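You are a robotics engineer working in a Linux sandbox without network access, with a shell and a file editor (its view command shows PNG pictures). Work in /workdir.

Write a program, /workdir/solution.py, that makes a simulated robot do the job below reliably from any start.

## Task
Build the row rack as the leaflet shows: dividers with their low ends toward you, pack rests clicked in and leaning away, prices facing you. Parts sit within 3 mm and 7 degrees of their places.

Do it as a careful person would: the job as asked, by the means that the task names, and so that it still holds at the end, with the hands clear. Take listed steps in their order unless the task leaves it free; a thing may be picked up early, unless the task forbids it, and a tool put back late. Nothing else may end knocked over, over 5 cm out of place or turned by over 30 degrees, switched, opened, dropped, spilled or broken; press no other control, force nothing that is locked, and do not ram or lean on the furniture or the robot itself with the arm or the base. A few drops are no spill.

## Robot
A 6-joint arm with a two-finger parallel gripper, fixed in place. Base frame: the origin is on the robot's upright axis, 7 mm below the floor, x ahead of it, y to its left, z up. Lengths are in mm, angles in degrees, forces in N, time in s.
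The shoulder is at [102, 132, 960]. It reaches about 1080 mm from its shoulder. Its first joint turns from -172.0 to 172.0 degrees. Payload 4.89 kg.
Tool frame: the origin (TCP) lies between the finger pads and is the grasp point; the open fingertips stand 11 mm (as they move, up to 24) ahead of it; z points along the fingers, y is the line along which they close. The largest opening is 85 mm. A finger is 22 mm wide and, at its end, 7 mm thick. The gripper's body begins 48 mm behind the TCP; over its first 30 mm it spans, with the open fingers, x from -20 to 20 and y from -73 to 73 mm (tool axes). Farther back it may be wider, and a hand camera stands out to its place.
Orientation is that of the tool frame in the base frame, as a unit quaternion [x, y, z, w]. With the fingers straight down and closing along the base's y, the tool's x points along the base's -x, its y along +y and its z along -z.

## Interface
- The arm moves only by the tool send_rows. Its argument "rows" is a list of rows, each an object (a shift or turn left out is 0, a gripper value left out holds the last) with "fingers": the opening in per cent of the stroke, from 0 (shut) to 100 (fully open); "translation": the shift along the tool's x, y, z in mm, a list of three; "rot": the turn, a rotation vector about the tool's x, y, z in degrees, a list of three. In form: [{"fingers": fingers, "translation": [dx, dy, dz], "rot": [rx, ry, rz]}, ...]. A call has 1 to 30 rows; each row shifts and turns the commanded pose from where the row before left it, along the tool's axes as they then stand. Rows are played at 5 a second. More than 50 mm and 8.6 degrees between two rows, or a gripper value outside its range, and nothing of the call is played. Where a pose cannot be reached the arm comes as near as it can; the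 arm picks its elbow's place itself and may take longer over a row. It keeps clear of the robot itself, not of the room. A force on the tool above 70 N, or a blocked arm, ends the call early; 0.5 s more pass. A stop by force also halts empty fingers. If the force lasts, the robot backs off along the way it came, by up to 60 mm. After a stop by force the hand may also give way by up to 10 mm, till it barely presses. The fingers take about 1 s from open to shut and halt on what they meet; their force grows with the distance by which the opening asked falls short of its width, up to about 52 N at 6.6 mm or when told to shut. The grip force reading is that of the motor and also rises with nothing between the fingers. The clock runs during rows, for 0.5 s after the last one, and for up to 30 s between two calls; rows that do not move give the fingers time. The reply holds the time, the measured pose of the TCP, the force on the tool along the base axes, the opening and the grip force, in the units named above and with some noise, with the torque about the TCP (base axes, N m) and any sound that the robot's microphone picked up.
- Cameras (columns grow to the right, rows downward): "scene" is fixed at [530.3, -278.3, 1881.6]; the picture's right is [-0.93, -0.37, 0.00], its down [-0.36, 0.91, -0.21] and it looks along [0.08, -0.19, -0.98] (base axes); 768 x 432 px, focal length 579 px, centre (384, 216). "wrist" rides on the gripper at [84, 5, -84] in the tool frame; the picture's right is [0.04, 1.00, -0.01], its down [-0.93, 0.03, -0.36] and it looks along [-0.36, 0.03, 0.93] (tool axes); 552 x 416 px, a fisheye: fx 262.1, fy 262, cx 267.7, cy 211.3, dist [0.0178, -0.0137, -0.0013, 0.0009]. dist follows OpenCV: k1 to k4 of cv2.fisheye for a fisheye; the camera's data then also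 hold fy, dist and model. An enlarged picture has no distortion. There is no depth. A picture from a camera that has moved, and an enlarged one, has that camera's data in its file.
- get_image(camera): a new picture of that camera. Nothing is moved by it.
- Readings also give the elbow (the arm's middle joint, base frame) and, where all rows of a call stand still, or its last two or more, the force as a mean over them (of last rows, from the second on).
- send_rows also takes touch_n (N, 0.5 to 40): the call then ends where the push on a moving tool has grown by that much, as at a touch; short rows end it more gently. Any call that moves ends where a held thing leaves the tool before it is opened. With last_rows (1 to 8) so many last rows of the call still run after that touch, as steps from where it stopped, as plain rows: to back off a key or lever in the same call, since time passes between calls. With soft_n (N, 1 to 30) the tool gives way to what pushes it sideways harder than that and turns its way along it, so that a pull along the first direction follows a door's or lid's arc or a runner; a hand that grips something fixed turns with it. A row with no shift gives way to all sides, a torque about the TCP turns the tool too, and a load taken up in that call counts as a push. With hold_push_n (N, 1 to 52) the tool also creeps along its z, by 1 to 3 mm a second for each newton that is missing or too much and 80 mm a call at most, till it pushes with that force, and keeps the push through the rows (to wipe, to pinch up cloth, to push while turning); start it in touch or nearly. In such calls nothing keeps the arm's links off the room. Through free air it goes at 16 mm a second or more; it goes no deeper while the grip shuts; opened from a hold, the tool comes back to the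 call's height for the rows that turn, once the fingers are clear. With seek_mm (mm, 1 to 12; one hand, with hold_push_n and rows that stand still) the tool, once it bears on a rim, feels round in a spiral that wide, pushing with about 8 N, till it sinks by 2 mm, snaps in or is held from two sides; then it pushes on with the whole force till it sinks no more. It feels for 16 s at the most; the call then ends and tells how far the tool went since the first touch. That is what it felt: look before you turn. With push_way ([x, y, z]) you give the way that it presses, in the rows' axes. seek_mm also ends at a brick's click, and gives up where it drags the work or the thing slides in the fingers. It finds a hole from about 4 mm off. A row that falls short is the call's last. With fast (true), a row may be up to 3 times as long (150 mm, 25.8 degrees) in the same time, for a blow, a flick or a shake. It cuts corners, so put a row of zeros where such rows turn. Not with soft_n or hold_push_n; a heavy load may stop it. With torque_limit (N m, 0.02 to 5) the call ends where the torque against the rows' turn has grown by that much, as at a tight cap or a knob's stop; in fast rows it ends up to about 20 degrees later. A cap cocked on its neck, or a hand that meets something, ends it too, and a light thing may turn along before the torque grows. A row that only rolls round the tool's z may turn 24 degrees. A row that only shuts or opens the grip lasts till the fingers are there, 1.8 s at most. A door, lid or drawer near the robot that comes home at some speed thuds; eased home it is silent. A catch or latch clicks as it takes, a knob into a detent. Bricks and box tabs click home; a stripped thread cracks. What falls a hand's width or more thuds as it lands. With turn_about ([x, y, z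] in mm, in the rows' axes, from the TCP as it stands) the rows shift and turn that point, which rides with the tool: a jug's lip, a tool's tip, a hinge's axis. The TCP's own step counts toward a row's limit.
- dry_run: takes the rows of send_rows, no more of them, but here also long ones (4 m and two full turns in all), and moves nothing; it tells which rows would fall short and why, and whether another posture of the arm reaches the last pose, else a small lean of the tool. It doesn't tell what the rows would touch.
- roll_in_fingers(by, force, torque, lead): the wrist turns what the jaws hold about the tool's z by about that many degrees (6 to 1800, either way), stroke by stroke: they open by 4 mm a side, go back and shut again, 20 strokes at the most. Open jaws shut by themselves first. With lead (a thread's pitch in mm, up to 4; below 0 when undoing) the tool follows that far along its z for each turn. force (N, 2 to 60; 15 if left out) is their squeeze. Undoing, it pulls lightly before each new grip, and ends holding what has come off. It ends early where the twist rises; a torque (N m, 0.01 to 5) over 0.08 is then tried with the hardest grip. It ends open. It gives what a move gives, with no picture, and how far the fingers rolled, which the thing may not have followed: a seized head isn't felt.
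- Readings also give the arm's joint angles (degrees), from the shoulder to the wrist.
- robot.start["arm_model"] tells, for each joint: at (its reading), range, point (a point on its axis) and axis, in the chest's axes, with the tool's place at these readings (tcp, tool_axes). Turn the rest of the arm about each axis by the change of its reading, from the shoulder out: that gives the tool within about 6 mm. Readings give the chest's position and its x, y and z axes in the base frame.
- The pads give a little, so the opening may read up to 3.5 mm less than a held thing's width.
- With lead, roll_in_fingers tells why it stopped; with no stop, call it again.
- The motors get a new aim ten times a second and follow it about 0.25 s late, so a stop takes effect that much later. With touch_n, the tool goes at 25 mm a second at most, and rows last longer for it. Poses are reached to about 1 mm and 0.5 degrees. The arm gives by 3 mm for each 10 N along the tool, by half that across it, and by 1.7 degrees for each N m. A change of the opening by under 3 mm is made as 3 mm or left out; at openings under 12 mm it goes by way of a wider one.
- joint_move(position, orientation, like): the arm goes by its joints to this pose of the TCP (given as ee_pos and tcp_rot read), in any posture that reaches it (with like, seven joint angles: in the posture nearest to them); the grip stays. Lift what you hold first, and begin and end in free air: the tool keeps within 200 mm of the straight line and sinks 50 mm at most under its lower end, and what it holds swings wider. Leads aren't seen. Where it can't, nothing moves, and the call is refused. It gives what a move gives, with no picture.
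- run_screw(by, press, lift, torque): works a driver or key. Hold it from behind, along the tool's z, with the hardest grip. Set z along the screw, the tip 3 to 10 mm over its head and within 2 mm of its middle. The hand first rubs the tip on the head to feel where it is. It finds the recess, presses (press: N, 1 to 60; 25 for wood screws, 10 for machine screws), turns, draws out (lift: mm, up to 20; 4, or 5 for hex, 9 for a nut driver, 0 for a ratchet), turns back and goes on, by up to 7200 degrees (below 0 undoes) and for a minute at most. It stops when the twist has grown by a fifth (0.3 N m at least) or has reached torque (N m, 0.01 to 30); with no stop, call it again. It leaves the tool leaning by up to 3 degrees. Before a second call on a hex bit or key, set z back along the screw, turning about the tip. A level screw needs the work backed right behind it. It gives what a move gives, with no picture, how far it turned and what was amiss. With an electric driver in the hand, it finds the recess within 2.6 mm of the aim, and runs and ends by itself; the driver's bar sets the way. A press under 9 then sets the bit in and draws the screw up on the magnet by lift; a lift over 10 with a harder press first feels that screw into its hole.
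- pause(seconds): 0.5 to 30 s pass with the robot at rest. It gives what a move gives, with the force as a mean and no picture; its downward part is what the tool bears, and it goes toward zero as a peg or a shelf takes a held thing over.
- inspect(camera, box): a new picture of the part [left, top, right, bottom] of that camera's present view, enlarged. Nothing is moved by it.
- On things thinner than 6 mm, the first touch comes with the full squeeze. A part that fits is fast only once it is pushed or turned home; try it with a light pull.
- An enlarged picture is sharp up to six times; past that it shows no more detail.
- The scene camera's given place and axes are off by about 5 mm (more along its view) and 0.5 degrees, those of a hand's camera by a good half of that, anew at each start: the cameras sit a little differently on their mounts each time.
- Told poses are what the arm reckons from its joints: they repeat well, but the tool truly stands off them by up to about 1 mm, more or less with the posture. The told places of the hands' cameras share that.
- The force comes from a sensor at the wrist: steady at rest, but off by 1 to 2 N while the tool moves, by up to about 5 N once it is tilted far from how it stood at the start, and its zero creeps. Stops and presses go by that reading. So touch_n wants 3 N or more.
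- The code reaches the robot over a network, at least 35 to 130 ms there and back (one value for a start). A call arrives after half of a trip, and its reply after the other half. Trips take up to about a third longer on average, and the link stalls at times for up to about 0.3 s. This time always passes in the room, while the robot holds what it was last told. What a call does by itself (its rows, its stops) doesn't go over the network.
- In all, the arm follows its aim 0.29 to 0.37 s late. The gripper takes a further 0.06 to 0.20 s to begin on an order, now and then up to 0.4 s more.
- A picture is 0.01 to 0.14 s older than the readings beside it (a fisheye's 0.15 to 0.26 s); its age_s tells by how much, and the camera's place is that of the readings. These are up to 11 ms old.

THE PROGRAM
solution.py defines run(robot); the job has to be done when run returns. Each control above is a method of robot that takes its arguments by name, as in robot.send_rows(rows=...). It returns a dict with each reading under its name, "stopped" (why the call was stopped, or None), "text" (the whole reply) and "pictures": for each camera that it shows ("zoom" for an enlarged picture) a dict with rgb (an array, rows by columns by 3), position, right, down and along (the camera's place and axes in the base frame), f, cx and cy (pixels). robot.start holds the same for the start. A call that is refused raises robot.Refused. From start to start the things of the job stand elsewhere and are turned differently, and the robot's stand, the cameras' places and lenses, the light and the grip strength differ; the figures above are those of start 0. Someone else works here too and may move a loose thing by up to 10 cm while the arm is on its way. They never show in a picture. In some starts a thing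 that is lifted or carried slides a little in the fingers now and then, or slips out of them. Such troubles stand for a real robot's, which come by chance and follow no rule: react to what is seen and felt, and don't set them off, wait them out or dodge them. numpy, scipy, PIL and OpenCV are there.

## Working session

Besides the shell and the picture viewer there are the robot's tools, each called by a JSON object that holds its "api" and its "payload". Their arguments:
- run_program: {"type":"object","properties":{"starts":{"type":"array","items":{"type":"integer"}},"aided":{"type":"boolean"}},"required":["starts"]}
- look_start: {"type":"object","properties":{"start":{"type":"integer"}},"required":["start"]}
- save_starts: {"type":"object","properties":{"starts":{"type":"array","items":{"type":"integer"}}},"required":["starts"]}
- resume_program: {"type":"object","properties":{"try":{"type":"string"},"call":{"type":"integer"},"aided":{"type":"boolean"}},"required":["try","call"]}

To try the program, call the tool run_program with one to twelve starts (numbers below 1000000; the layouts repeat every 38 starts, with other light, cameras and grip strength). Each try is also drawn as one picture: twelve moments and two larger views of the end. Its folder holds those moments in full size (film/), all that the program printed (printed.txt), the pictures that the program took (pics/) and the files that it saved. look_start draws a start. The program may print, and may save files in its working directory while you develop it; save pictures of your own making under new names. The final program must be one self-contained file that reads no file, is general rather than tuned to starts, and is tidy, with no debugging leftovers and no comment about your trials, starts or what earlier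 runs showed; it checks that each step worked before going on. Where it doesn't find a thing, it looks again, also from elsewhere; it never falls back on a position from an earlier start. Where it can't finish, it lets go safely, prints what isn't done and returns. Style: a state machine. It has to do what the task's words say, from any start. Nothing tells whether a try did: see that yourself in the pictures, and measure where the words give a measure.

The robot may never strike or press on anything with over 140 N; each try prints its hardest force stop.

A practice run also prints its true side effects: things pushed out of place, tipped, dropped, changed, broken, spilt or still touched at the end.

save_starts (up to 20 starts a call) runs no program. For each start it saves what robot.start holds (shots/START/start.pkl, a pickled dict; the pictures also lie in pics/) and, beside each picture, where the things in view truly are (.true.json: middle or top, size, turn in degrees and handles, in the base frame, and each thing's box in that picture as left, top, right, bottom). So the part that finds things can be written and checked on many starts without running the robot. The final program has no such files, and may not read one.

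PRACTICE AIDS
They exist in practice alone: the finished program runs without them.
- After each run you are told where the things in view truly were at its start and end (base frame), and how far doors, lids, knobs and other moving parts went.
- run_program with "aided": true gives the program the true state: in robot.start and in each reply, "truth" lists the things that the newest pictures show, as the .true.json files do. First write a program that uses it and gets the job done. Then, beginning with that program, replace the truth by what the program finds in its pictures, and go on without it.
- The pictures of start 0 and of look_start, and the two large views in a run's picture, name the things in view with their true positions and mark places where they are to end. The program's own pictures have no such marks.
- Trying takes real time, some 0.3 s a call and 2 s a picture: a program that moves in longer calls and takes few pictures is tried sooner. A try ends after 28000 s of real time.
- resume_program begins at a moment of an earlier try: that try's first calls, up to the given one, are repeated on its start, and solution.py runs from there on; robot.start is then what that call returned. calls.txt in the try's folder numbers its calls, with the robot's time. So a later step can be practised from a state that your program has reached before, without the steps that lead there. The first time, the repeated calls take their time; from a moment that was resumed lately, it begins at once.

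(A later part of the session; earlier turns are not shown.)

View /workdir/pics/grid0.png

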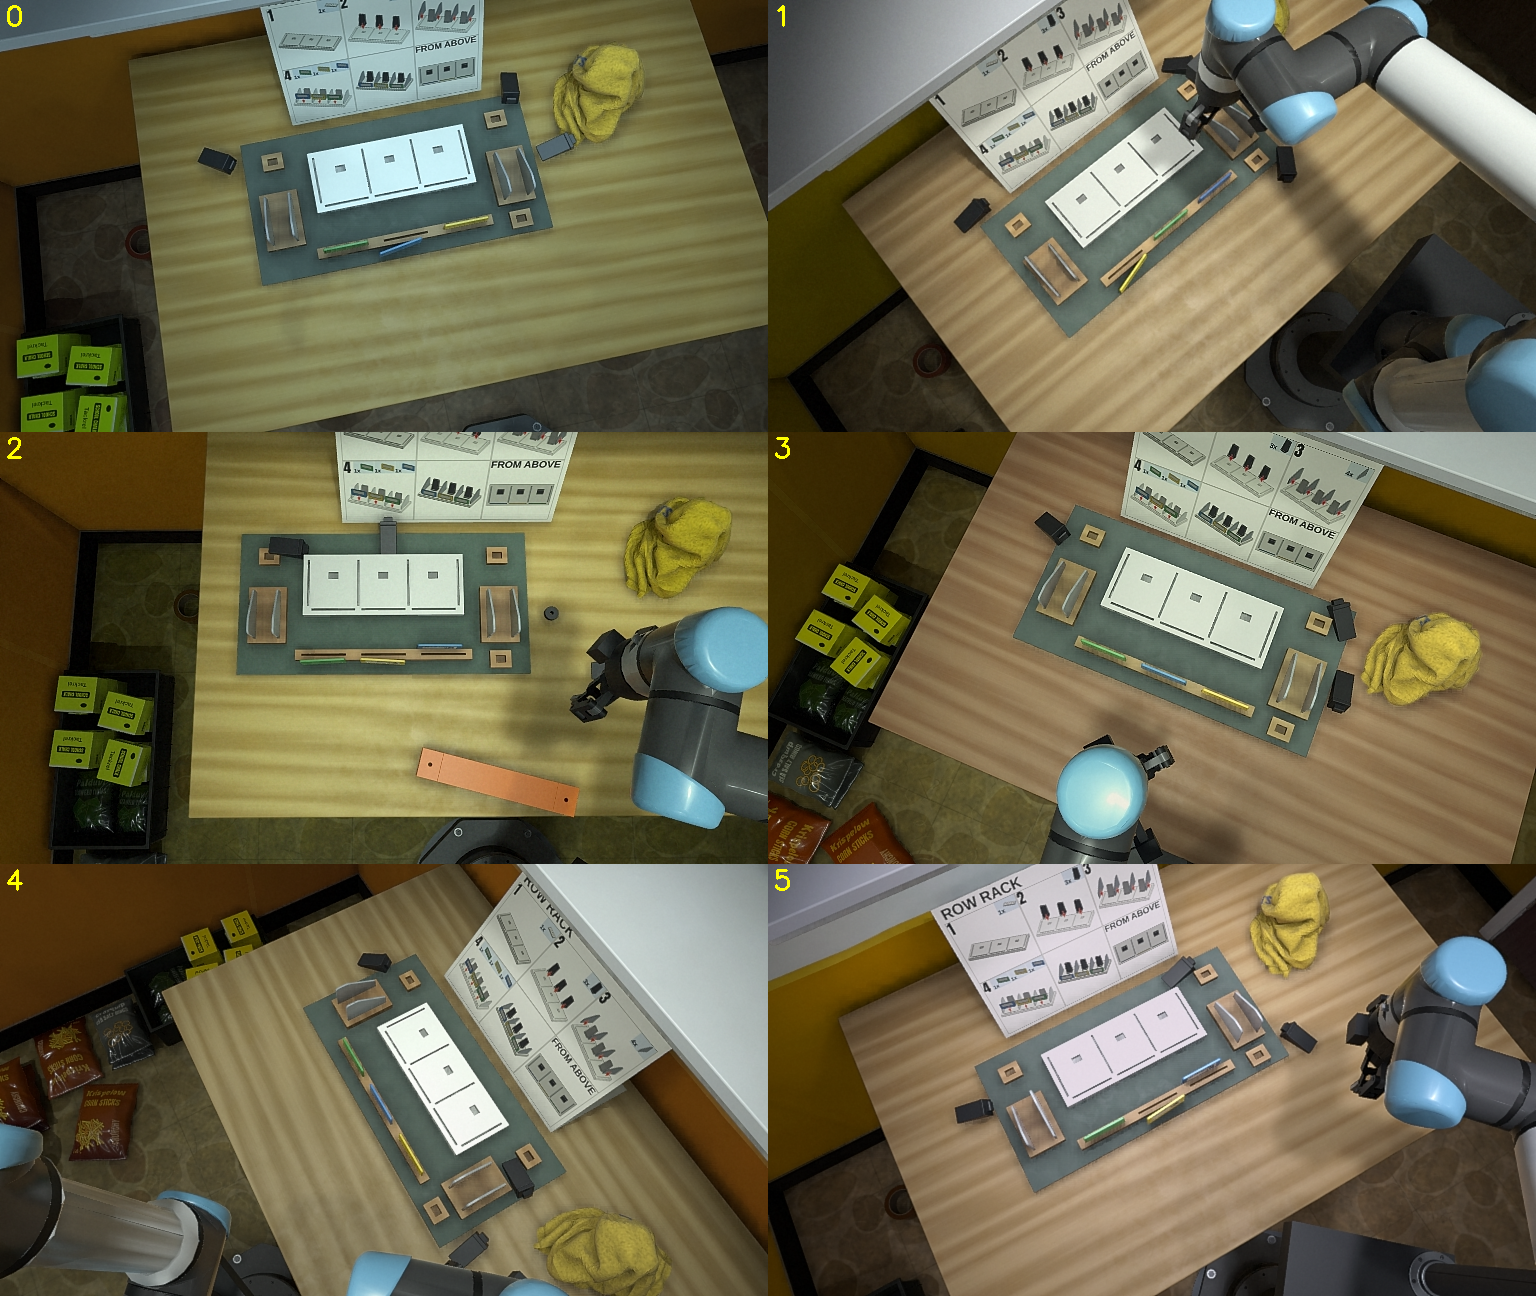

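View /workdir/pics/grid1.png

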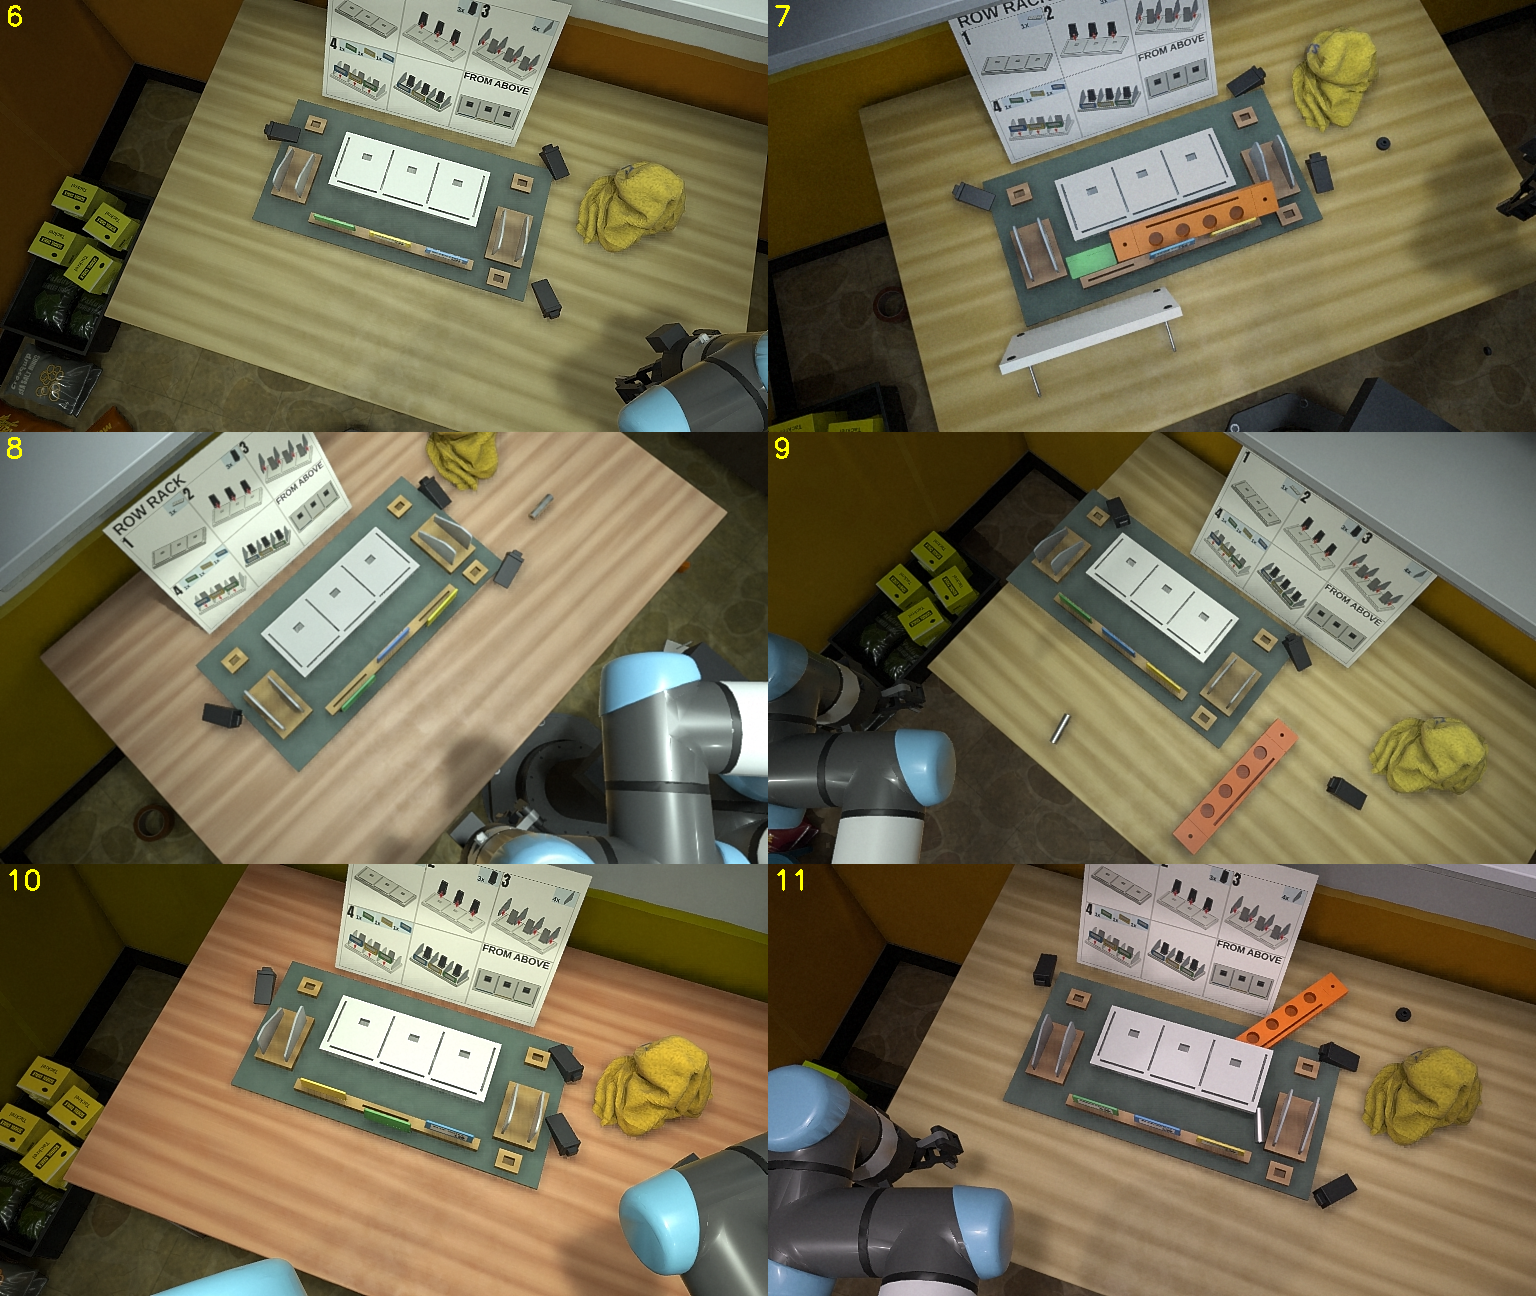

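View /workdir/pics/grid2.png

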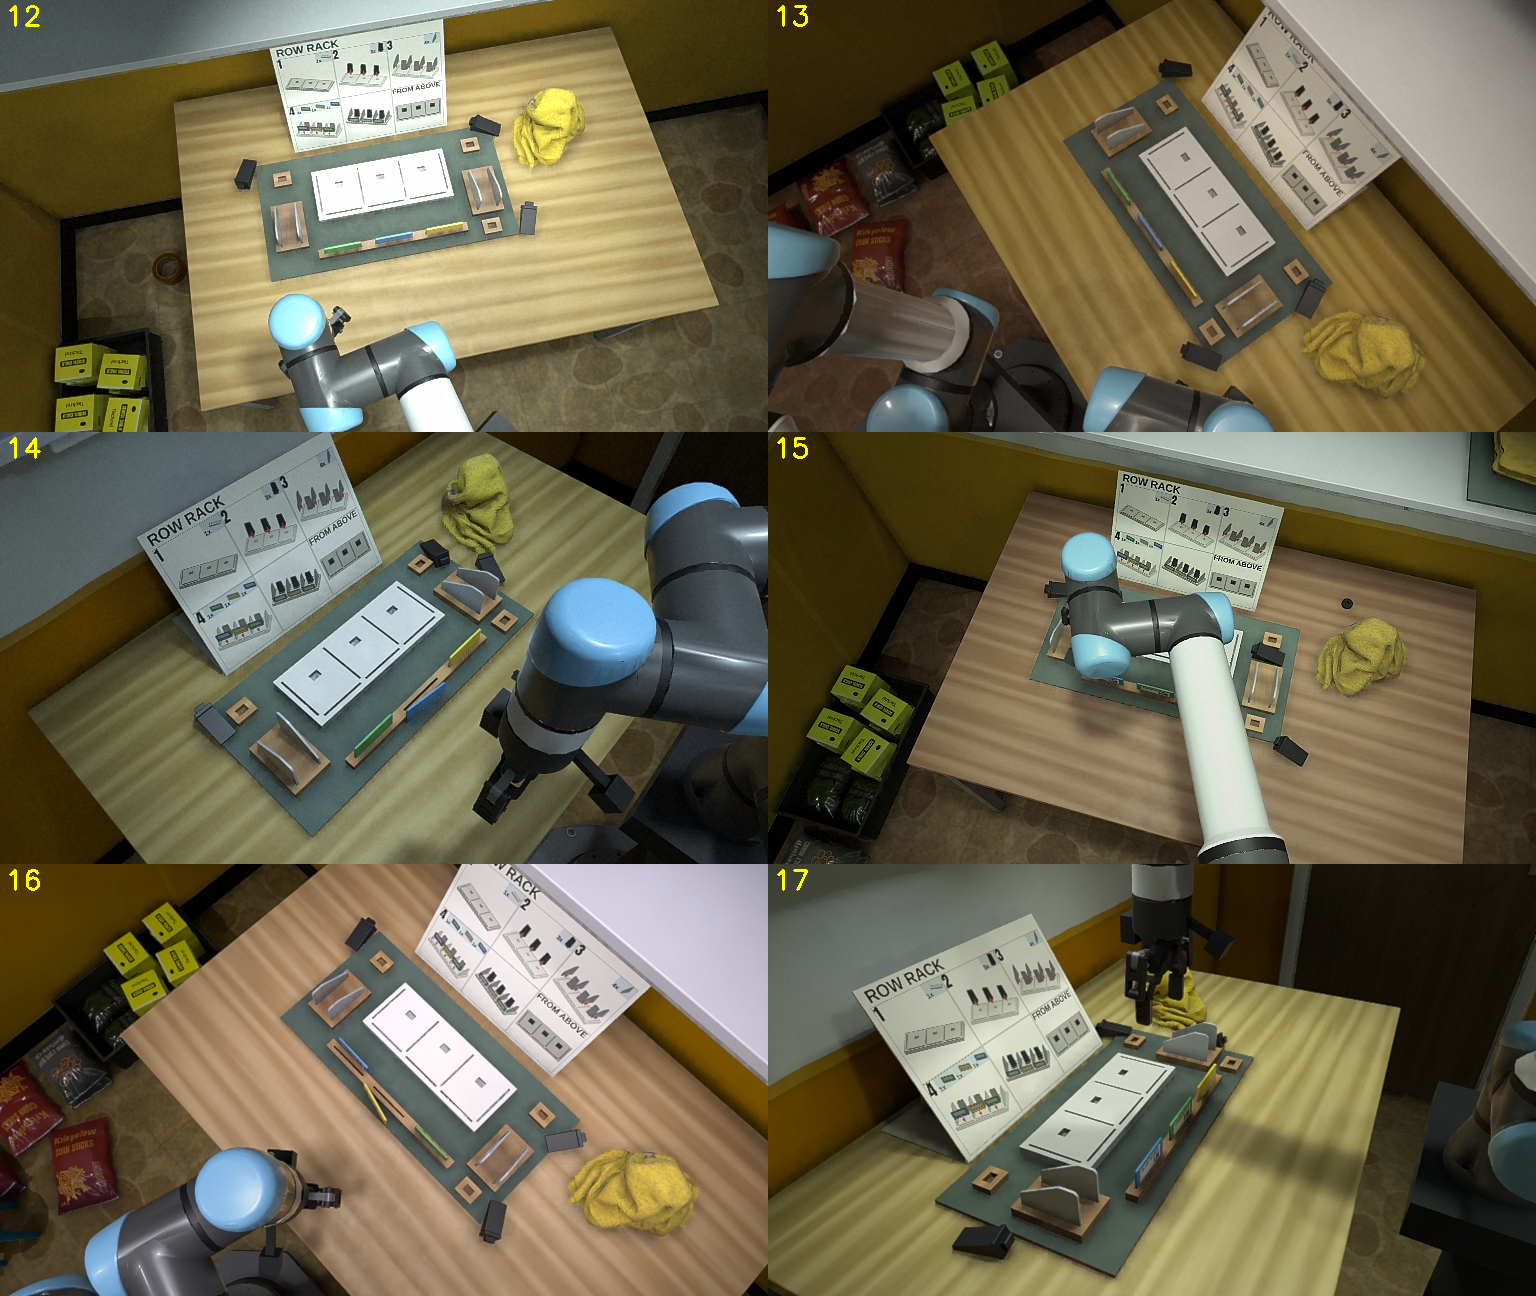

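View /workdir/pics/grid3.png

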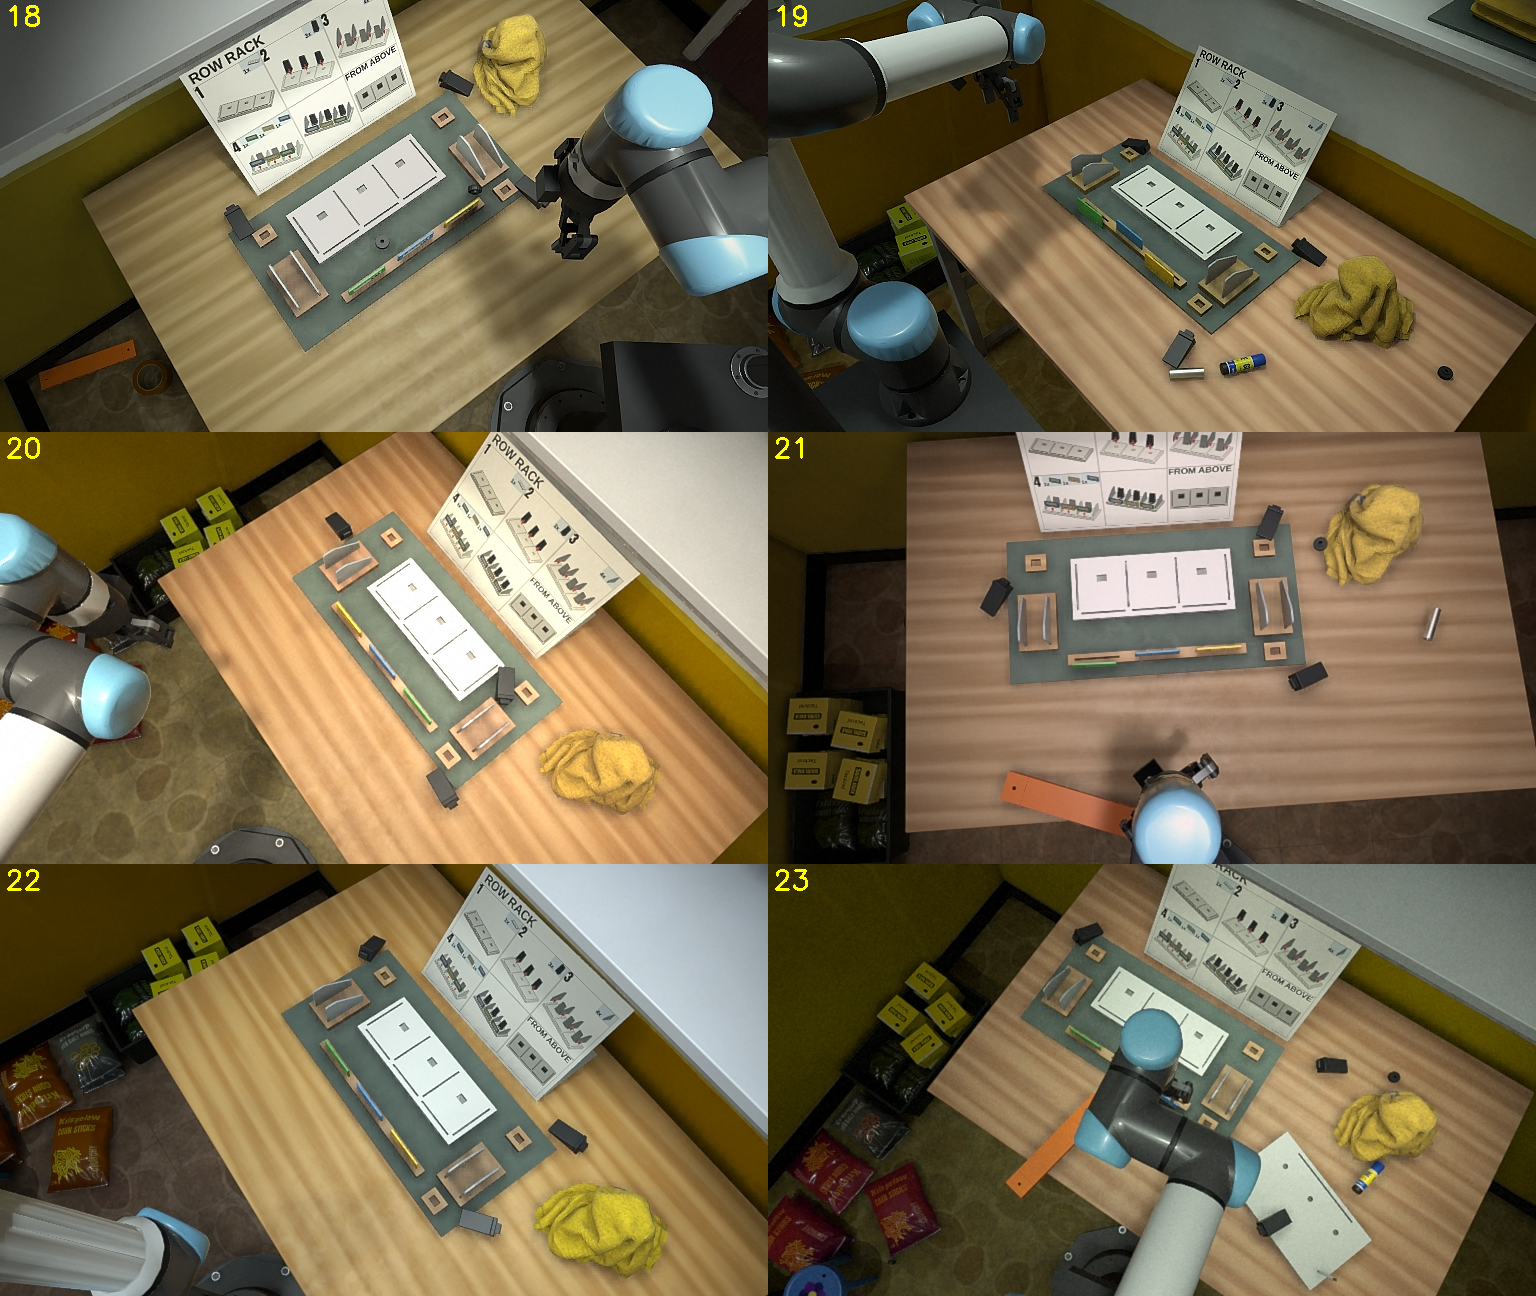

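```bash
cd /workdir; python3 -c "
import pickle,numpy as np,cv2,json
for s in range(38):
    t=json.load(open(f'shots/{s}/pics/000_scene.true.json'))['things']
    D=[o for o in t if o['name']=='row divider']
    F=[o for o in t if o['name']=='price fence']
    R=[o for o in t if o['name']=='pack rest']
    a=np.array(D[0]['centre']);b=np.array(D[-1]['centre']);c=(a+b)/2;u=(b-a)/np.linalg.norm(b-a);v=np.cross([0,0,1],u)
    z0=D[0]['foot_top_z'][0]
    L=lambda o:(int((o['centre']-c)@u),int((o['centre']-c)@v),int(o['centre'][2]-z0),int((o['yaw']-np.degrees(np.arctan2(u[1],u[0]))+180.5)%360-180),o['tilt'])
    print(s,len(D),'c',c[:2].round(),'r',int(np.hypot(*c[:2])),'ang',int(np.degrees(np.arctan2(v[1],v[0]))),'S',round(np.linalg.norm(b-a)),'D',[(L(o)[3],o['tilt']) for o in D]);print('     F',[L(o) for o in F],'R',[L(o) for o in R])
"
```

```text
0 4 c [ 608. -546.] r 816 ang -56 S 508 D [(-89, 0), (-89, 0), (-89, 0), (-89, 0)]
     F [(-15, -100, 19, -169, 0), (117, -80, 22, -179, 0), (-117, -80, 22, -179, 0)] R [(-338, 149, -4, -122, 110), (276, 182, 1, 167, 117), (342, 43, -4, -78, 110)]
1 4 c [650. 118.] r 660 ang -6 S 526 D [(90, 0), (-89, 0), (-89, 0), (-89, 0)]
     F [(121, -82, 22, -179, 0), (-121, -108, 19, -164, 0), (0, -82, 22, -179, 0)] R [(-295, 209, -5, -86, 110), (263, 183, 2, -142, 117), (280, -140, 0, 141, 102)]
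2 4 c [ 740. -305.] r 799 ang -47 S 499 D [(-89, 0), (-89, 0), (-89, 0), (-89, 0)]
     F [(106, -65, 18, 0, 0), (-1, -93, 18, -2, 0), (-115, -93, 18, -177, 0)] R [(-186, 135, 10, -95, 95), (10, 162, 2, 0, 107), (444, -110, -5, -90, 110)]
3 4 c [ 616. -366.] r 716 ang -49 S 537 D [(-90, 0), (-90, 0), (-90, 0), (-90, 0)]
     F [(0, -84, 23, 179, 0), (124, -84, 23, 179, 0), (-124, -84, 23, 179, 0)] R [(-325, 114, 1, -113, 117), (282, 155, 4, 37, 110), (330, 16, -5, -175, 110)]
4 4 c [660.  64.] r 663 ang -13 S 514 D [(-89, 0), (-89, 0), (-89, 0), (-89, 0)]
     F [(0, -81, 22, -179, 0), (119, -81, 22, -179, 0), (-118, -80, 22, -179, 0)] R [(-315, 81, 1, -51, 117), (261, 80, 4, -97, 110), (324, -69, -4, 9, 110)]
5 4 c [ 490. -448.] r 663 ang -49 S 502 D [(-89, 0), (90, 0), (-89, 0), (-89, 0)]
     F [(105, -66, 18, 1, 0), (6, -98, 18, 6, 0), (-115, -78, 21, -179, 0)] R [(-320, 83, -1, -104, 112), (182, 152, 4, -77, 110), (323, -90, -5, 27, 110)]
6 4 c [ 580. -505.] r 769 ang -49 S 499 D [(-89, 0), (-89, 0), (-89, 0), (-89, 0)]
     F [(115, -78, 22, 0, 0), (0, -78, 22, 0, 0), (-115, -78, 22, -179, 0)] R [(-291, 82, 2, 94, 96), (280, 187, 1, 39, 102), (329, -99, -4, -145, 110)]
7 4 c [ 652. -258.] r 701 ang -35 S 522 D [(90, 3), (90, 0), (90, 3), (90, 2)]
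     F [(0, -82, 22, 0, 0), (120, -83, 22, 0, 3), (-149, -45, -1, 0, 90)] R [(-325, 154, 0, 50, 102), (276, 200, -1, -80, 106), (333, -30, -5, -4, 110)]
8 4 c [649. 202.] r 679 ang 1 S 511 D [(90, 0), (-89, 0), (-89, 0), (-89, 0)]
     F [(0, -80, 22, -179, 0), (122, -95, 19, -177, 0), (-111, -97, 19, -179, 0)] R [(-318, 59, 1, -146, 109), (307, 95, 1, 0, 109), (288, -131, 0, -72, 109)]
9 4 c [ 694. -468.] r 836 ang -58 S 532 D [(-89, 0), (-89, 0), (-89, 0), (-89, 0)]
     F [(0, -83, 22, -179, 0), (122, -83, 22, -179, 0), (-123, -83, 22, -179, 0)] R [(-210, 165, 4, -119, 110), (308, 152, 2, 67, 117), (557, -29, -5, 98, 110)]
10 4 c [ 476. -524.] r 708 ang -56 S 517 D [(-89, 0), (90, 0), (-89, 0), (-89, 0)]
     F [(119, -81, 22, 0, 0), (-119, -81, 22, -179, 0), (9, -96, 19, -179, 0)] R [(-323, 100, -4, 14, 110), (289, 130, 4, -138, 107), (315, -10, 0, -141, 103)]
11 4 c [ 620. -497.] r 794 ang -44 S 516 D [(90, 0), (90, 0), (90, 0), (90, 0)]
     F [(0, -81, 22, 0, 0), (119, -82, 22, 0, 3), (-119, -81, 22, 0, 0)] R [(-325, 167, -5, -169, 110), (284, 165, 3, 90, 112), (334, -90, -5, 136, 110)]
12 4 c [ 662. -388.] r 767 ang -34 S 533 D [(-89, 0), (-89, 0), (-89, 0), (-89, 0)]
     F [(0, -83, 23, -179, 0), (123, -83, 23, -179, 0), (-122, -83, 23, -179, 0)] R [(-331, 160, 0, 158, 105), (289, 174, 4, 65, 111), (335, -87, -4, -17, 110)]
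13 4 c [656. -50.] r 657 ang -14 S 537 D [(-89, 0), (-89, 0), (-89, 0), (-89, 0)]
     F [(0, -84, 23, -179, 0), (124, -83, 23, -179, 0), (-123, -83, 23, -179, 0)] R [(-315, 202, -1, 150, 109), (303, 122, 4, 27, 110), (268, -142, 0, 124, 103)]
14 4 c [626. 156.] r 644 ang -1 S 523 D [(-89, 0), (90, 0), (-89, 0), (-89, 0)]
     F [(-11, -101, 19, 173, 0), (121, -82, 22, -179, 0), (-120, -82, 22, -179, 0)] R [(-286, 144, 4, 1, 110), (283, 122, 4, 159, 110), (329, 15, -1, -27, 101)]
15 4 c [554. 352.] r 656 ang 11 S 524 D [(-89, 0), (-89, 0), (-89, 0), (-89, 0)]
     F [(-121, -82, 22, 0, 0), (121, -82, 22, -179, 0), (0, -83, 22, 0, 0)] R [(-306, 123, 1, 101, 97), (232, 85, 4, 87, 110), (324, -131, 0, 73, 117)]
16 4 c [ 646. -432.] r 777 ang -42 S 507 D [(-89, 0), (-89, 0), (-89, 0), (-89, 0)]
     F [(-115, -65, 19, -1, 0), (-15, -102, 19, 165, 0), (117, -80, 22, -179, 0)] R [(-309, 139, 0, 7, 106), (296, 118, 2, -32, 102), (304, -98, 1, -152, 103)]
17 4 c [614.  99.] r 621 ang 3 S 533 D [(-89, 0), (-89, 0), (-89, 0), (-89, 0)]
     F [(-123, -84, 23, 0, 0), (123, -84, 23, -179, 0), (0, -83, 23, 0, 0)] R [(-334, 60, -4, -167, 110), (269, 199, 1, 13, 100), (315, -16, 2, -175, 107)]
18 4 c [ 576. -452.] r 732 ang -52 S 509 D [(90, 0), (90, 0), (90, 0), (90, 0)]
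     F [(0, -79, 22, 0, 0), (117, -79, 22, 0, 0), (-117, -79, 22, 0, 0)] R [(-258, 181, 1, -3, 97), (310, 179, -4, 31, 110), (276, -128, 1, -170, 99)]
19 4 c [652.  47.] r 654 ang 0 S 508 D [(-89, 0), (-89, 0), (-89, 0), (-89, 0)]
     F [(0, -79, 22, -179, 0), (116, -97, 19, -179, 0), (-118, -97, 19, -177, 0)] R [(-242, 160, 4, -76, 110), (290, 198, -4, 99, 110), (274, -187, -4, 14, 110)]
20 4 c [ 738. -388.] r 834 ang -43 S 531 D [(-90, 0), (-90, 0), (-90, 0), (-90, 0)]
     F [(0, -83, 23, 179, 0), (-123, -83, 23, 179, 0), (122, -83, 23, 179, 0)] R [(-348, 48, -4, -92, 110), (202, 97, 12, -134, 92), (288, -143, 0, -96, 106)]
21 4 c [ 687. -376.] r 782 ang -34 S 507 D [(-89, 0), (-89, 0), (-89, 0), (-89, 0)]
     F [(0, -80, 21, -179, 0), (116, -79, 21, 179, 0), (-122, -93, 18, 178, 0)] R [(-311, 61, 0, -39, 117), (247, 173, 4, -27, 90), (287, -143, -5, 110, 110)]
22 4 c [ 650. -265.] r 701 ang -38 S 509 D [(-89, 0), (-89, 0), (-89, 0), (-89, 0)]
     F [(0, -80, 22, -179, 0), (117, -79, 22, -179, 0), (-117, -80, 22, -179, 0)] R [(-311, 140, 1, -155, 117), (288, 211, -4, -79, 110), (314, -42, 0, -52, 102)]
23 4 c [698. 180.] r 720 ang -10 S 507 D [(-89, 0), (-89, 0), (-89, 0), (-89, 0)]
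     F [(111, -93, 19, 179, 0), (15, -98, 19, 172, 0), (-117, -80, 21, -179, 0)] R [(-280, 152, 4, 157, 111), (404, 196, -5, 123, 110), (466, -196, 11, 150, 107)]
24 4 c [ 563. -510.] r 759 ang -53 S 522 D [(90, 4), (104, 106), (90, 4), (90, 4)]
     F [(9, -42, 50, 4, 10), (121, -81, 35, 0, 2), (-51, -155, -6, 179, 103)] R [(-294, 237, -6, 53, 110), (374, 99, 17, 3, 78), (307, -104, -6, -65, 110)]
25 4 c [ 682. -247.] r 724 ang -38 S 513 D [(-89, 0), (90, 0), (90, 0), (-89, 0)]
     F [(-118, -65, 19, -177, 0), (119, -80, 22, -179, 0), (0, -80, 22, -179, 0)] R [(-298, 204, -5, -88, 110), (245, 86, 11, -116, 102), (285, -169, -5, 30, 110)]
26 4 c [ 684. -404.] r 794 ang -36 S 514 D [(-89, 0), (-89, 0), (-89, 0), (-89, 0)]
     F [(0, -80, 22, -179, 0), (125, -94, 19, 179, 0), (-121, -66, 19, 178, 0)] R [(-308, 183, 1, -147, 117), (274, 147, 4, -167, 110), (311, -142, -4, 170, 110)]
27 4 c [651. 137.] r 665 ang -7 S 515 D [(-89, 0), (-89, 0), (-89, 0), (-89, 0)]
     F [(0, -80, 22, -179, 0), (-119, -81, 22, -179, 0), (118, -81, 22, -179, 0)] R [(-196, 96, 10, -46, 110), (315, 75, -4, -176, 110), (318, -116, -4, 143, 110)]
28 4 c [567. 320.] r 651 ang 11 S 510 D [(-89, 0), (-88, 5), (-89, 0), (-89, 0)]
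     F [(0, -80, 22, -179, 0), (-118, -80, 22, 0, 0), (135, -67, 19, -1, 0)] R [(-331, 108, -4, -16, 110), (256, 76, 4, -100, 110), (219, -134, 0, 89, 109)]
29 4 c [ 569. -334.] r 659 ang -34 S 511 D [(90, 0), (-89, 0), (-89, 0), (-89, 0)]
     F [(12, -100, 19, 170, 0), (118, -80, 21, -179, 0), (-118, -79, 21, -179, 0)] R [(-295, 140, 2, 92, 95), (-5, 153, 4, -88, 110), (281, -125, 0, -82, 109)]
30 4 c [648. 202.] r 678 ang -2 S 532 D [(90, 0), (90, 0), (90, 0), (90, 0)]
     F [(0, -83, 23, 0, 0), (122, -83, 23, 0, 0), (-123, -84, 23, 0, 0)] R [(-184, 135, 4, -29, 110), (214, 91, 4, -96, 110), (313, -102, 1, 169, 110)]
31 4 c [599. 233.] r 642 ang 4 S 513 D [(-89, 0), (-89, 0), (-89, 0), (-89, 0)]
     F [(-2, -101, 19, -176, 0), (118, -81, 21, -179, 0), (-118, -80, 21, -179, 0)] R [(-194, 98, 10, -33, 95), (280, 135, 4, -175, 110), (265, -146, -5, -82, 110)]
32 4 c [ 640. -255.] r 688 ang -38 S 501 D [(-89, 0), (-89, 0), (-89, 0), (-89, 0)]
     F [(0, -78, 22, -179, 0), (115, -79, 22, -179, 0), (-116, -78, 22, -179, 0)] R [(-321, 115, -4, 14, 110), (263, 78, 4, 93, 110), (244, -189, -4, 33, 110)]
33 4 c [ 704. -332.] r 778 ang -39 S 503 D [(-89, 0), (-89, 0), (-89, 0), (90, 0)]
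     F [(-119, -92, 19, -179, 0), (114, -93, 19, -178, 0), (0, -78, 22, -179, 0)] R [(-332, 162, -4, -172, 110), (313, 79, -4, 0, 110), (320, -113, -4, 147, 110)]
34 4 c [ 560. -341.] r 655 ang -35 S 525 D [(-89, 0), (90, 0), (91, 0), (-89, 0)]
     F [(0, -82, 23, -179, 0), (-121, -82, 23, 0, 0), (121, -82, 23, 0, 0)] R [(-198, 168, 3, 6, 107), (289, 104, 5, 171, 110), (232, -186, -4, 61, 110)]
35 4 c [694. 122.] r 704 ang 0 S 503 D [(-89, 0), (-89, 0), (-89, 0), (-89, 0)]
     F [(0, -79, 21, -179, 0), (-116, -79, 21, 0, 0), (116, -79, 21, 0, 0)] R [(-298, 104, 1, -81, 117), (301, 150, 0, 89, 117), (320, -44, -5, 178, 110)]
36 4 c [ 622. -402.] r 740 ang -50 S 505 D [(90, 0), (-89, 0), (-89, 0), (-89, 0)]
     F [(0, -79, 22, -179, 0), (-116, -79, 22, -179, 0), (116, -79, 22, -179, 0)] R [(-264, 180, 1, 168, 117), (270, 172, 3, -174, 114), (292, -145, 0, 164, 101)]
37 4 c [ 687. -328.] r 761 ang -40 S 503 D [(-89, 0), (-89, 0), (90, 0), (-89, 0)]
     F [(4, -92, 18, -178, 0), (117, -103, 18, -164, 0), (-116, -79, 21, -179, 0)] R [(-269, 159, 3, -93, 111), (316, 89, -5, -8, 110), (279, -107, 3, 140, 110)]
```

```bash
cd /workdir; cat > solution.py <<'EOF'
import numpy as np
def run(robot):
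    print([m for m in dir(robot) if not m.startswith('_')])
    print(robot.start.get('truth'))
    for box in ([255,0,495,135],[185,135,255,185],[475,60,595,170],[295,110,495,222],[300,195,510,275],[240,140,330,260]):
        r=robot.inspect(camera='scene',box=box)
        p=r['pictures']['zoom']
        print({k:(v if k!='rgb' else v.shape) for k,v in p.items()})
    print(r['text']); print(r.keys())
    r=robot.inspect(camera='wrist',box=[0,100,200,300])
    p=r['pictures']['zoom']
    print({k:(v if k!='rgb' else v.shape) for k,v in p.items()})
EOF
```

```text
(no output)
```

{"api": "run_program", "payload": {"starts": [0], "aided": true}}

```text
start 0: the program ran to its end; ended at 1 s after 7 calls; force stops 0; side effects: none; picture: runs/004_start0/film.png
truly, at the start (base frame, mm): row divider middle [820.0, -406.0, 793.0], turned 123.0 degrees; row divider middle [781.0, -432.0, 793.0], turned 123.0 degrees; row divider middle [435.0, -659.0, 793.0], turned 123.0 degrees; row divider middle [396.0, -685.0, 793.0], turned 123.0 degrees; price fence middle [566.0, -453.0, 777.0], turned 43.0 degrees; price fence middle [466.0, -543.0, 780.0], turned 33.0 degrees; price fence middle [662.0, -414.0, 780.0], turned 33.0 degrees; pack rest middle [973.0, -484.0, 754.0], turned 90.0 degrees; pack rest middle [477.0, -850.0, 759.0], turned 20.0 degrees; pack rest middle [346.0, -770.0, 754.0], turned 134.0 degrees
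truly, at the end (base frame, mm): row divider middle [820.0, -406.0, 793.0], turned 123.0 degrees; row divider middle [781.0, -432.0, 793.0], turned 123.0 degrees; row divider middle [435.0, -659.0, 793.0], turned 123.0 degrees; row divider middle [396.0, -685.0, 793.0], turned 123.0 degrees; price fence middle [566.0, -453.0, 777.0], turned 43.0 degrees; price fence middle [466.0, -543.0, 780.0], turned 33.0 degrees; price fence middle [662.0, -414.0, 780.0], turned 33.0 degrees; pack rest middle [973.0, -484.0, 754.0], turned 90.0 degrees; pack rest middle [477.0, -850.0, 759.0], turned 20.0 degrees; pack rest middle [346.0, -770.0, 754.0], turned 134.0 degrees
: 'price fence', 'centre': [662.0, -414.0, 780.0], 'size': [87.0, 4.0, 43.0], 'yaw': 33.0, 'tilt': 0, 'foot_top_z': [758.0, 801.0]}, {'name': 'pack rest', 'centre': [973.0, -484.0, 754.0], 'size': [34.0, 30.0, 77.0], 'yaw': 90.0, 'tilt': 110, 'foot_top_z': [726.0, 781.0]}, {'name': 'pack rest', 'centre': [477.0, -850.0, 759.0], 'size': [34.0, 30.0, 77.0], 'yaw': 20.0, 'tilt': 117, 'foot_top_z': [727.0, 791.0]}, {'name': 'pack rest', 'centre': [346.0, -770.0, 754.0], 'size': [34.0, 30.0, 77.0], 'yaw': 134.0, 'tilt': 110, 'foot_top_z': [726.0, 782.0]}]
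{'position': array([ 530.3, -278.3, 1881.6]), 'right': array([-0.9286, -0.3711,  0.    ]), 'down': array([-0.3629,  0.908 , -0.2092]), 'along': array([ 0.0776, -0.1942, -0.9779]), 'f': 1853.8, 'cx': 412.8, 'cy': 691.2, 'age_s': 0.036, 'rgb': (432, 768, 3)}
{'position': array([ 530.3, -278.3, 1881.6]), 'right': array([-0.9286, -0.3711,  0.    ]), 'down': array([-0.3629,  0.908 , -0.2092]), 'along': array([ 0.0776, -0.1942, -0.9779]), 'f': 5005.1, 'cx': 1801.0, 'cy': 699.8, 'age_s': 0.016, 'rgb': (432, 768, 3)}
{'position': array([ 530.3, -278.3, 1881.6]), 'right': array([-0.9286, -0.3711,  0.    ]), 'down': array([-0.3629,  0.908 , -0.2092]), 'along': array([ 0.0776, -0.1942, -0.9779]), 'f': 2275.1, 'cx': -209.0, 'cy': 612.7, 'age_s': 0.019, 'rgb': (432, 768, 3)}
{'position': array([ 530.3, -278.3, 1881.6]), 'right': array([-0.9286, -0.3711,  0.    ]), 'down': array([-0.3629,  0.908 , -0.2092]), 'along': array([ 0.0776, -0.1942, -0.9779]), 'f': 2224.5, 'cx': 341.8, 'cy': 408.0, 'age_s': 0.023, 'rgb': (432, 768, 3)}
{'position': array([ 530.3, -278.3, 1881.6]), 'right': array([-0.9286, -0.3711,  0.    ]), 'down': array([-0.3629,  0.908 , -0.2092]), 'along': array([ 0.0776, -0.1942, -0.9779]), 'f': 2118.6, 'cx': 307.2, 'cy': 146.5, 'age_s': 0.026, 'rgb': (432, 768, 3)}
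{'position': array([ 530.3, -278.3, 1881.6]), 'right': array([-0.9286, -0.3711,  0.    ]), 'down': array([-0.3629,  0.908 , -0.2092]), 'along': array([ 0.0776, -0.1942, -0.9779]), 'f': 2085.5, 'cx': 740.4, 'cy': 273.6, 'age_s': 0.04, 'rgb': (432, 768, 3)}
3.60 times; it has an f, cx and cy of its own
dict_keys(['stopped', 'text', '3.60 times; it has an f, cx and cy of its own', 'truth', 'pictures'])
{'position': array([ 476.7,  -12.5, 1169.8]), 'right': array([-0.0409,  0.9991,  0.0135]), 'down': array([0.9335, 0.0335, 0.3571]), 'along': array([ 0.3563,  0.0272, -0.934 ]), 'f': 350.8, 'cx': 644.4, 'cy': 308.0, 'age_s': 0.243, 'rgb': (552, 552, 3)}
```

```bash
cd /workdir; ls runs/004_start0 runs/004_start0/pics; head -c 600 runs/004_start0/printed.txt; cat runs/004_start0/calls.txt; cat > mont.py <<'EOF'
import sys,cv2,numpy as np
def mont(files,out,cols=2,w=None):
    ims=[cv2.imread(f) if isinstance(f,str) else f for f in files]
    if w: ims=[cv2.resize(i,(w,int(i.shape[0]*w/i.shape[1])),interpolation=cv2.INTER_AREA) for i in ims]
    H=max(i.shape[0] for i in ims);W=max(i.shape[1] for i in ims)
    rows=(len(ims)+cols-1)//cols
    g=np.zeros((H*rows,W*cols,3),np.uint8)
    for k,i in enumerate(ims): g[k//cols*H:k//cols*H+i.shape[0],k%cols*W:k%cols*W+i.shape[1]]=i
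    cv2.imwrite(out,g)
if __name__=='__main__':
    mont(sys.argv[4:],sys.argv[1],int(sys.argv[2]),int(sys.argv[3]))
EOF
python3 mont.py pics/m.png 2 0 $(ls runs/004_start0/pics/*zoom.png | head -6)
```

```text
runs/004_start0:
calls.txt
film
film.png
pics
printed.txt
solution.py

runs/004_start0/pics:
000_scene.json
000_scene.png
000_wrist.json
000_wrist.png
001_zoom.json
001_zoom.png
002_zoom.json
002_zoom.png
003_zoom.json
003_zoom.png
004_zoom.json
004_zoom.png
005_zoom.json
005_zoom.png
006_zoom.json
006_zoom.png
007_zoom.json
007_zoom.png
['Refused', 'start']
[{'name': 'row divider', 'centre': [820.0, -406.0, 793.0], 'size': [94.0, 4.0, 71.0], 'yaw': 123.0, 'tilt': 0, 'foot_top_z': [758.0, 829.0]}, {'name': 'row divider', 'centre': [781.0, -432.0, 793.0], 'size': [94.0, 4.0, 71.0], 'yaw': 123.0, 'tilt': 0, 'foot_top_z': [758.0, 829.0]}, {'name': 'row divider', 'centre': [435.0, -659.0, 793.0], 'size': [94.0, 4.0, 71.0], 'yaw': 123.0, 'tilt': 0, 'foot_top_z': [758.0, 829.0]}, {'name': 'row divider', 'centre': [396.0, -685.0, 793.0], 'size': [94.0, 4.0, 71.0], 'yaw': 123.0, 'tilt': 0, 'foot_top_z': [758.0, 829.0]}, {'name': 'pric1 0.1 s inspect
2 0.1 s inspect
3 0.2 s inspect
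4 0.3 s inspect
5 0.3 s inspect
6 0.4 s inspect
7 0.5 s inspect
```

View /workdir/pics/m.png

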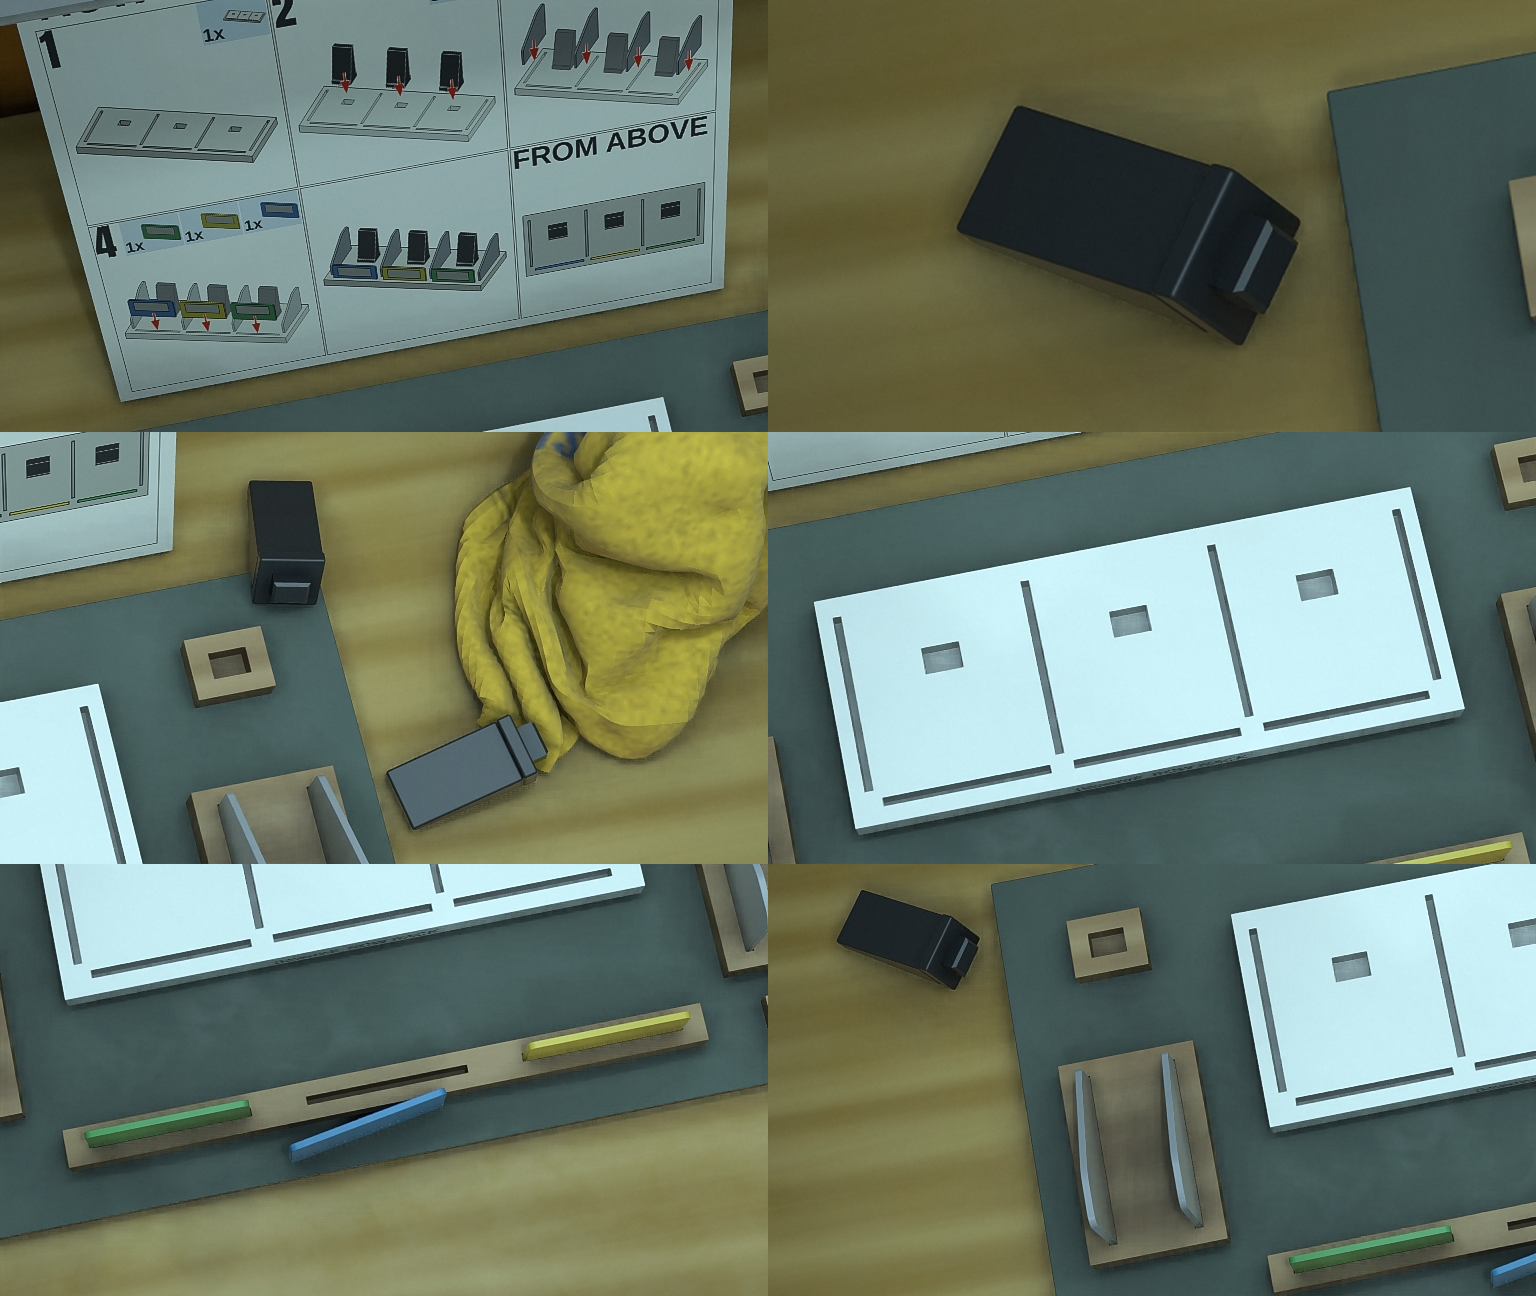

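{"api": "save_starts", "payload": {"starts": [38,45,62,1000,1001,1002]}}

```text
shots/38: start.pkl, pics/000_scene.true.json, pics/000_wrist.true.json
shots/45: start.pkl, pics/000_scene.true.json, pics/000_wrist.true.json
start 62: the simulator could not run this start; take another
shots/1000: start.pkl, pics/000_scene.true.json, pics/000_wrist.true.json
shots/1001: start.pkl, pics/000_scene.true.json, pics/000_wrist.true.json
shots/1002: start.pkl, pics/000_scene.true.json, pics/000_wrist.true.json
```

```bash
cd /workdir; cat > ortho_all.py <<'EOF'
import pickle,numpy as np,cv2,json,sys
from mont import mont
ims=[]
for s in map(int,sys.argv[1:]):
    d=pickle.load(open(f'shots/{s}/start.pkl','rb'));p=d['pictures']['scene']
    t=json.load(open(f'shots/{s}/pics/000_scene.true.json'))['things']
    D=[o for o in t if o['name']=='row divider']
    a=np.array(D[0]['centre']);b=np.array(D[-1]['centre']);c=(a+b)/2;u=(b-a)/np.linalg.norm(b-a);v=np.cross([0,0,1],u)
    c[2]=D[0]['foot_top_z'][0]
    X,Y=np.meshgrid(np.arange(-450,600,2.1),np.arange(300,-350,-2.1))
    P=c+X[...,None]*u+Y[...,None]*v-p['position']
    z=P@p['along'];mx=(P@p['right'])/z*p['f']+p['cx'];my=(P@p['down'])/z*p['f']+p['cy']
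    im=cv2.remap(p['rgb'][:,:,::-1],mx.astype('f4'),my.astype('f4'),cv2.INTER_CUBIC)
    cv2.putText(im,str(s),(5,25),0,0.9,(0,255,255),2);ims.append(im)
mont(ims,'pics/m.png',3)
EOF
python3 ortho_all.py 24 25 26 27 28 29 30 31 32 33 34 35 36 37
```

```text
(no output)
```

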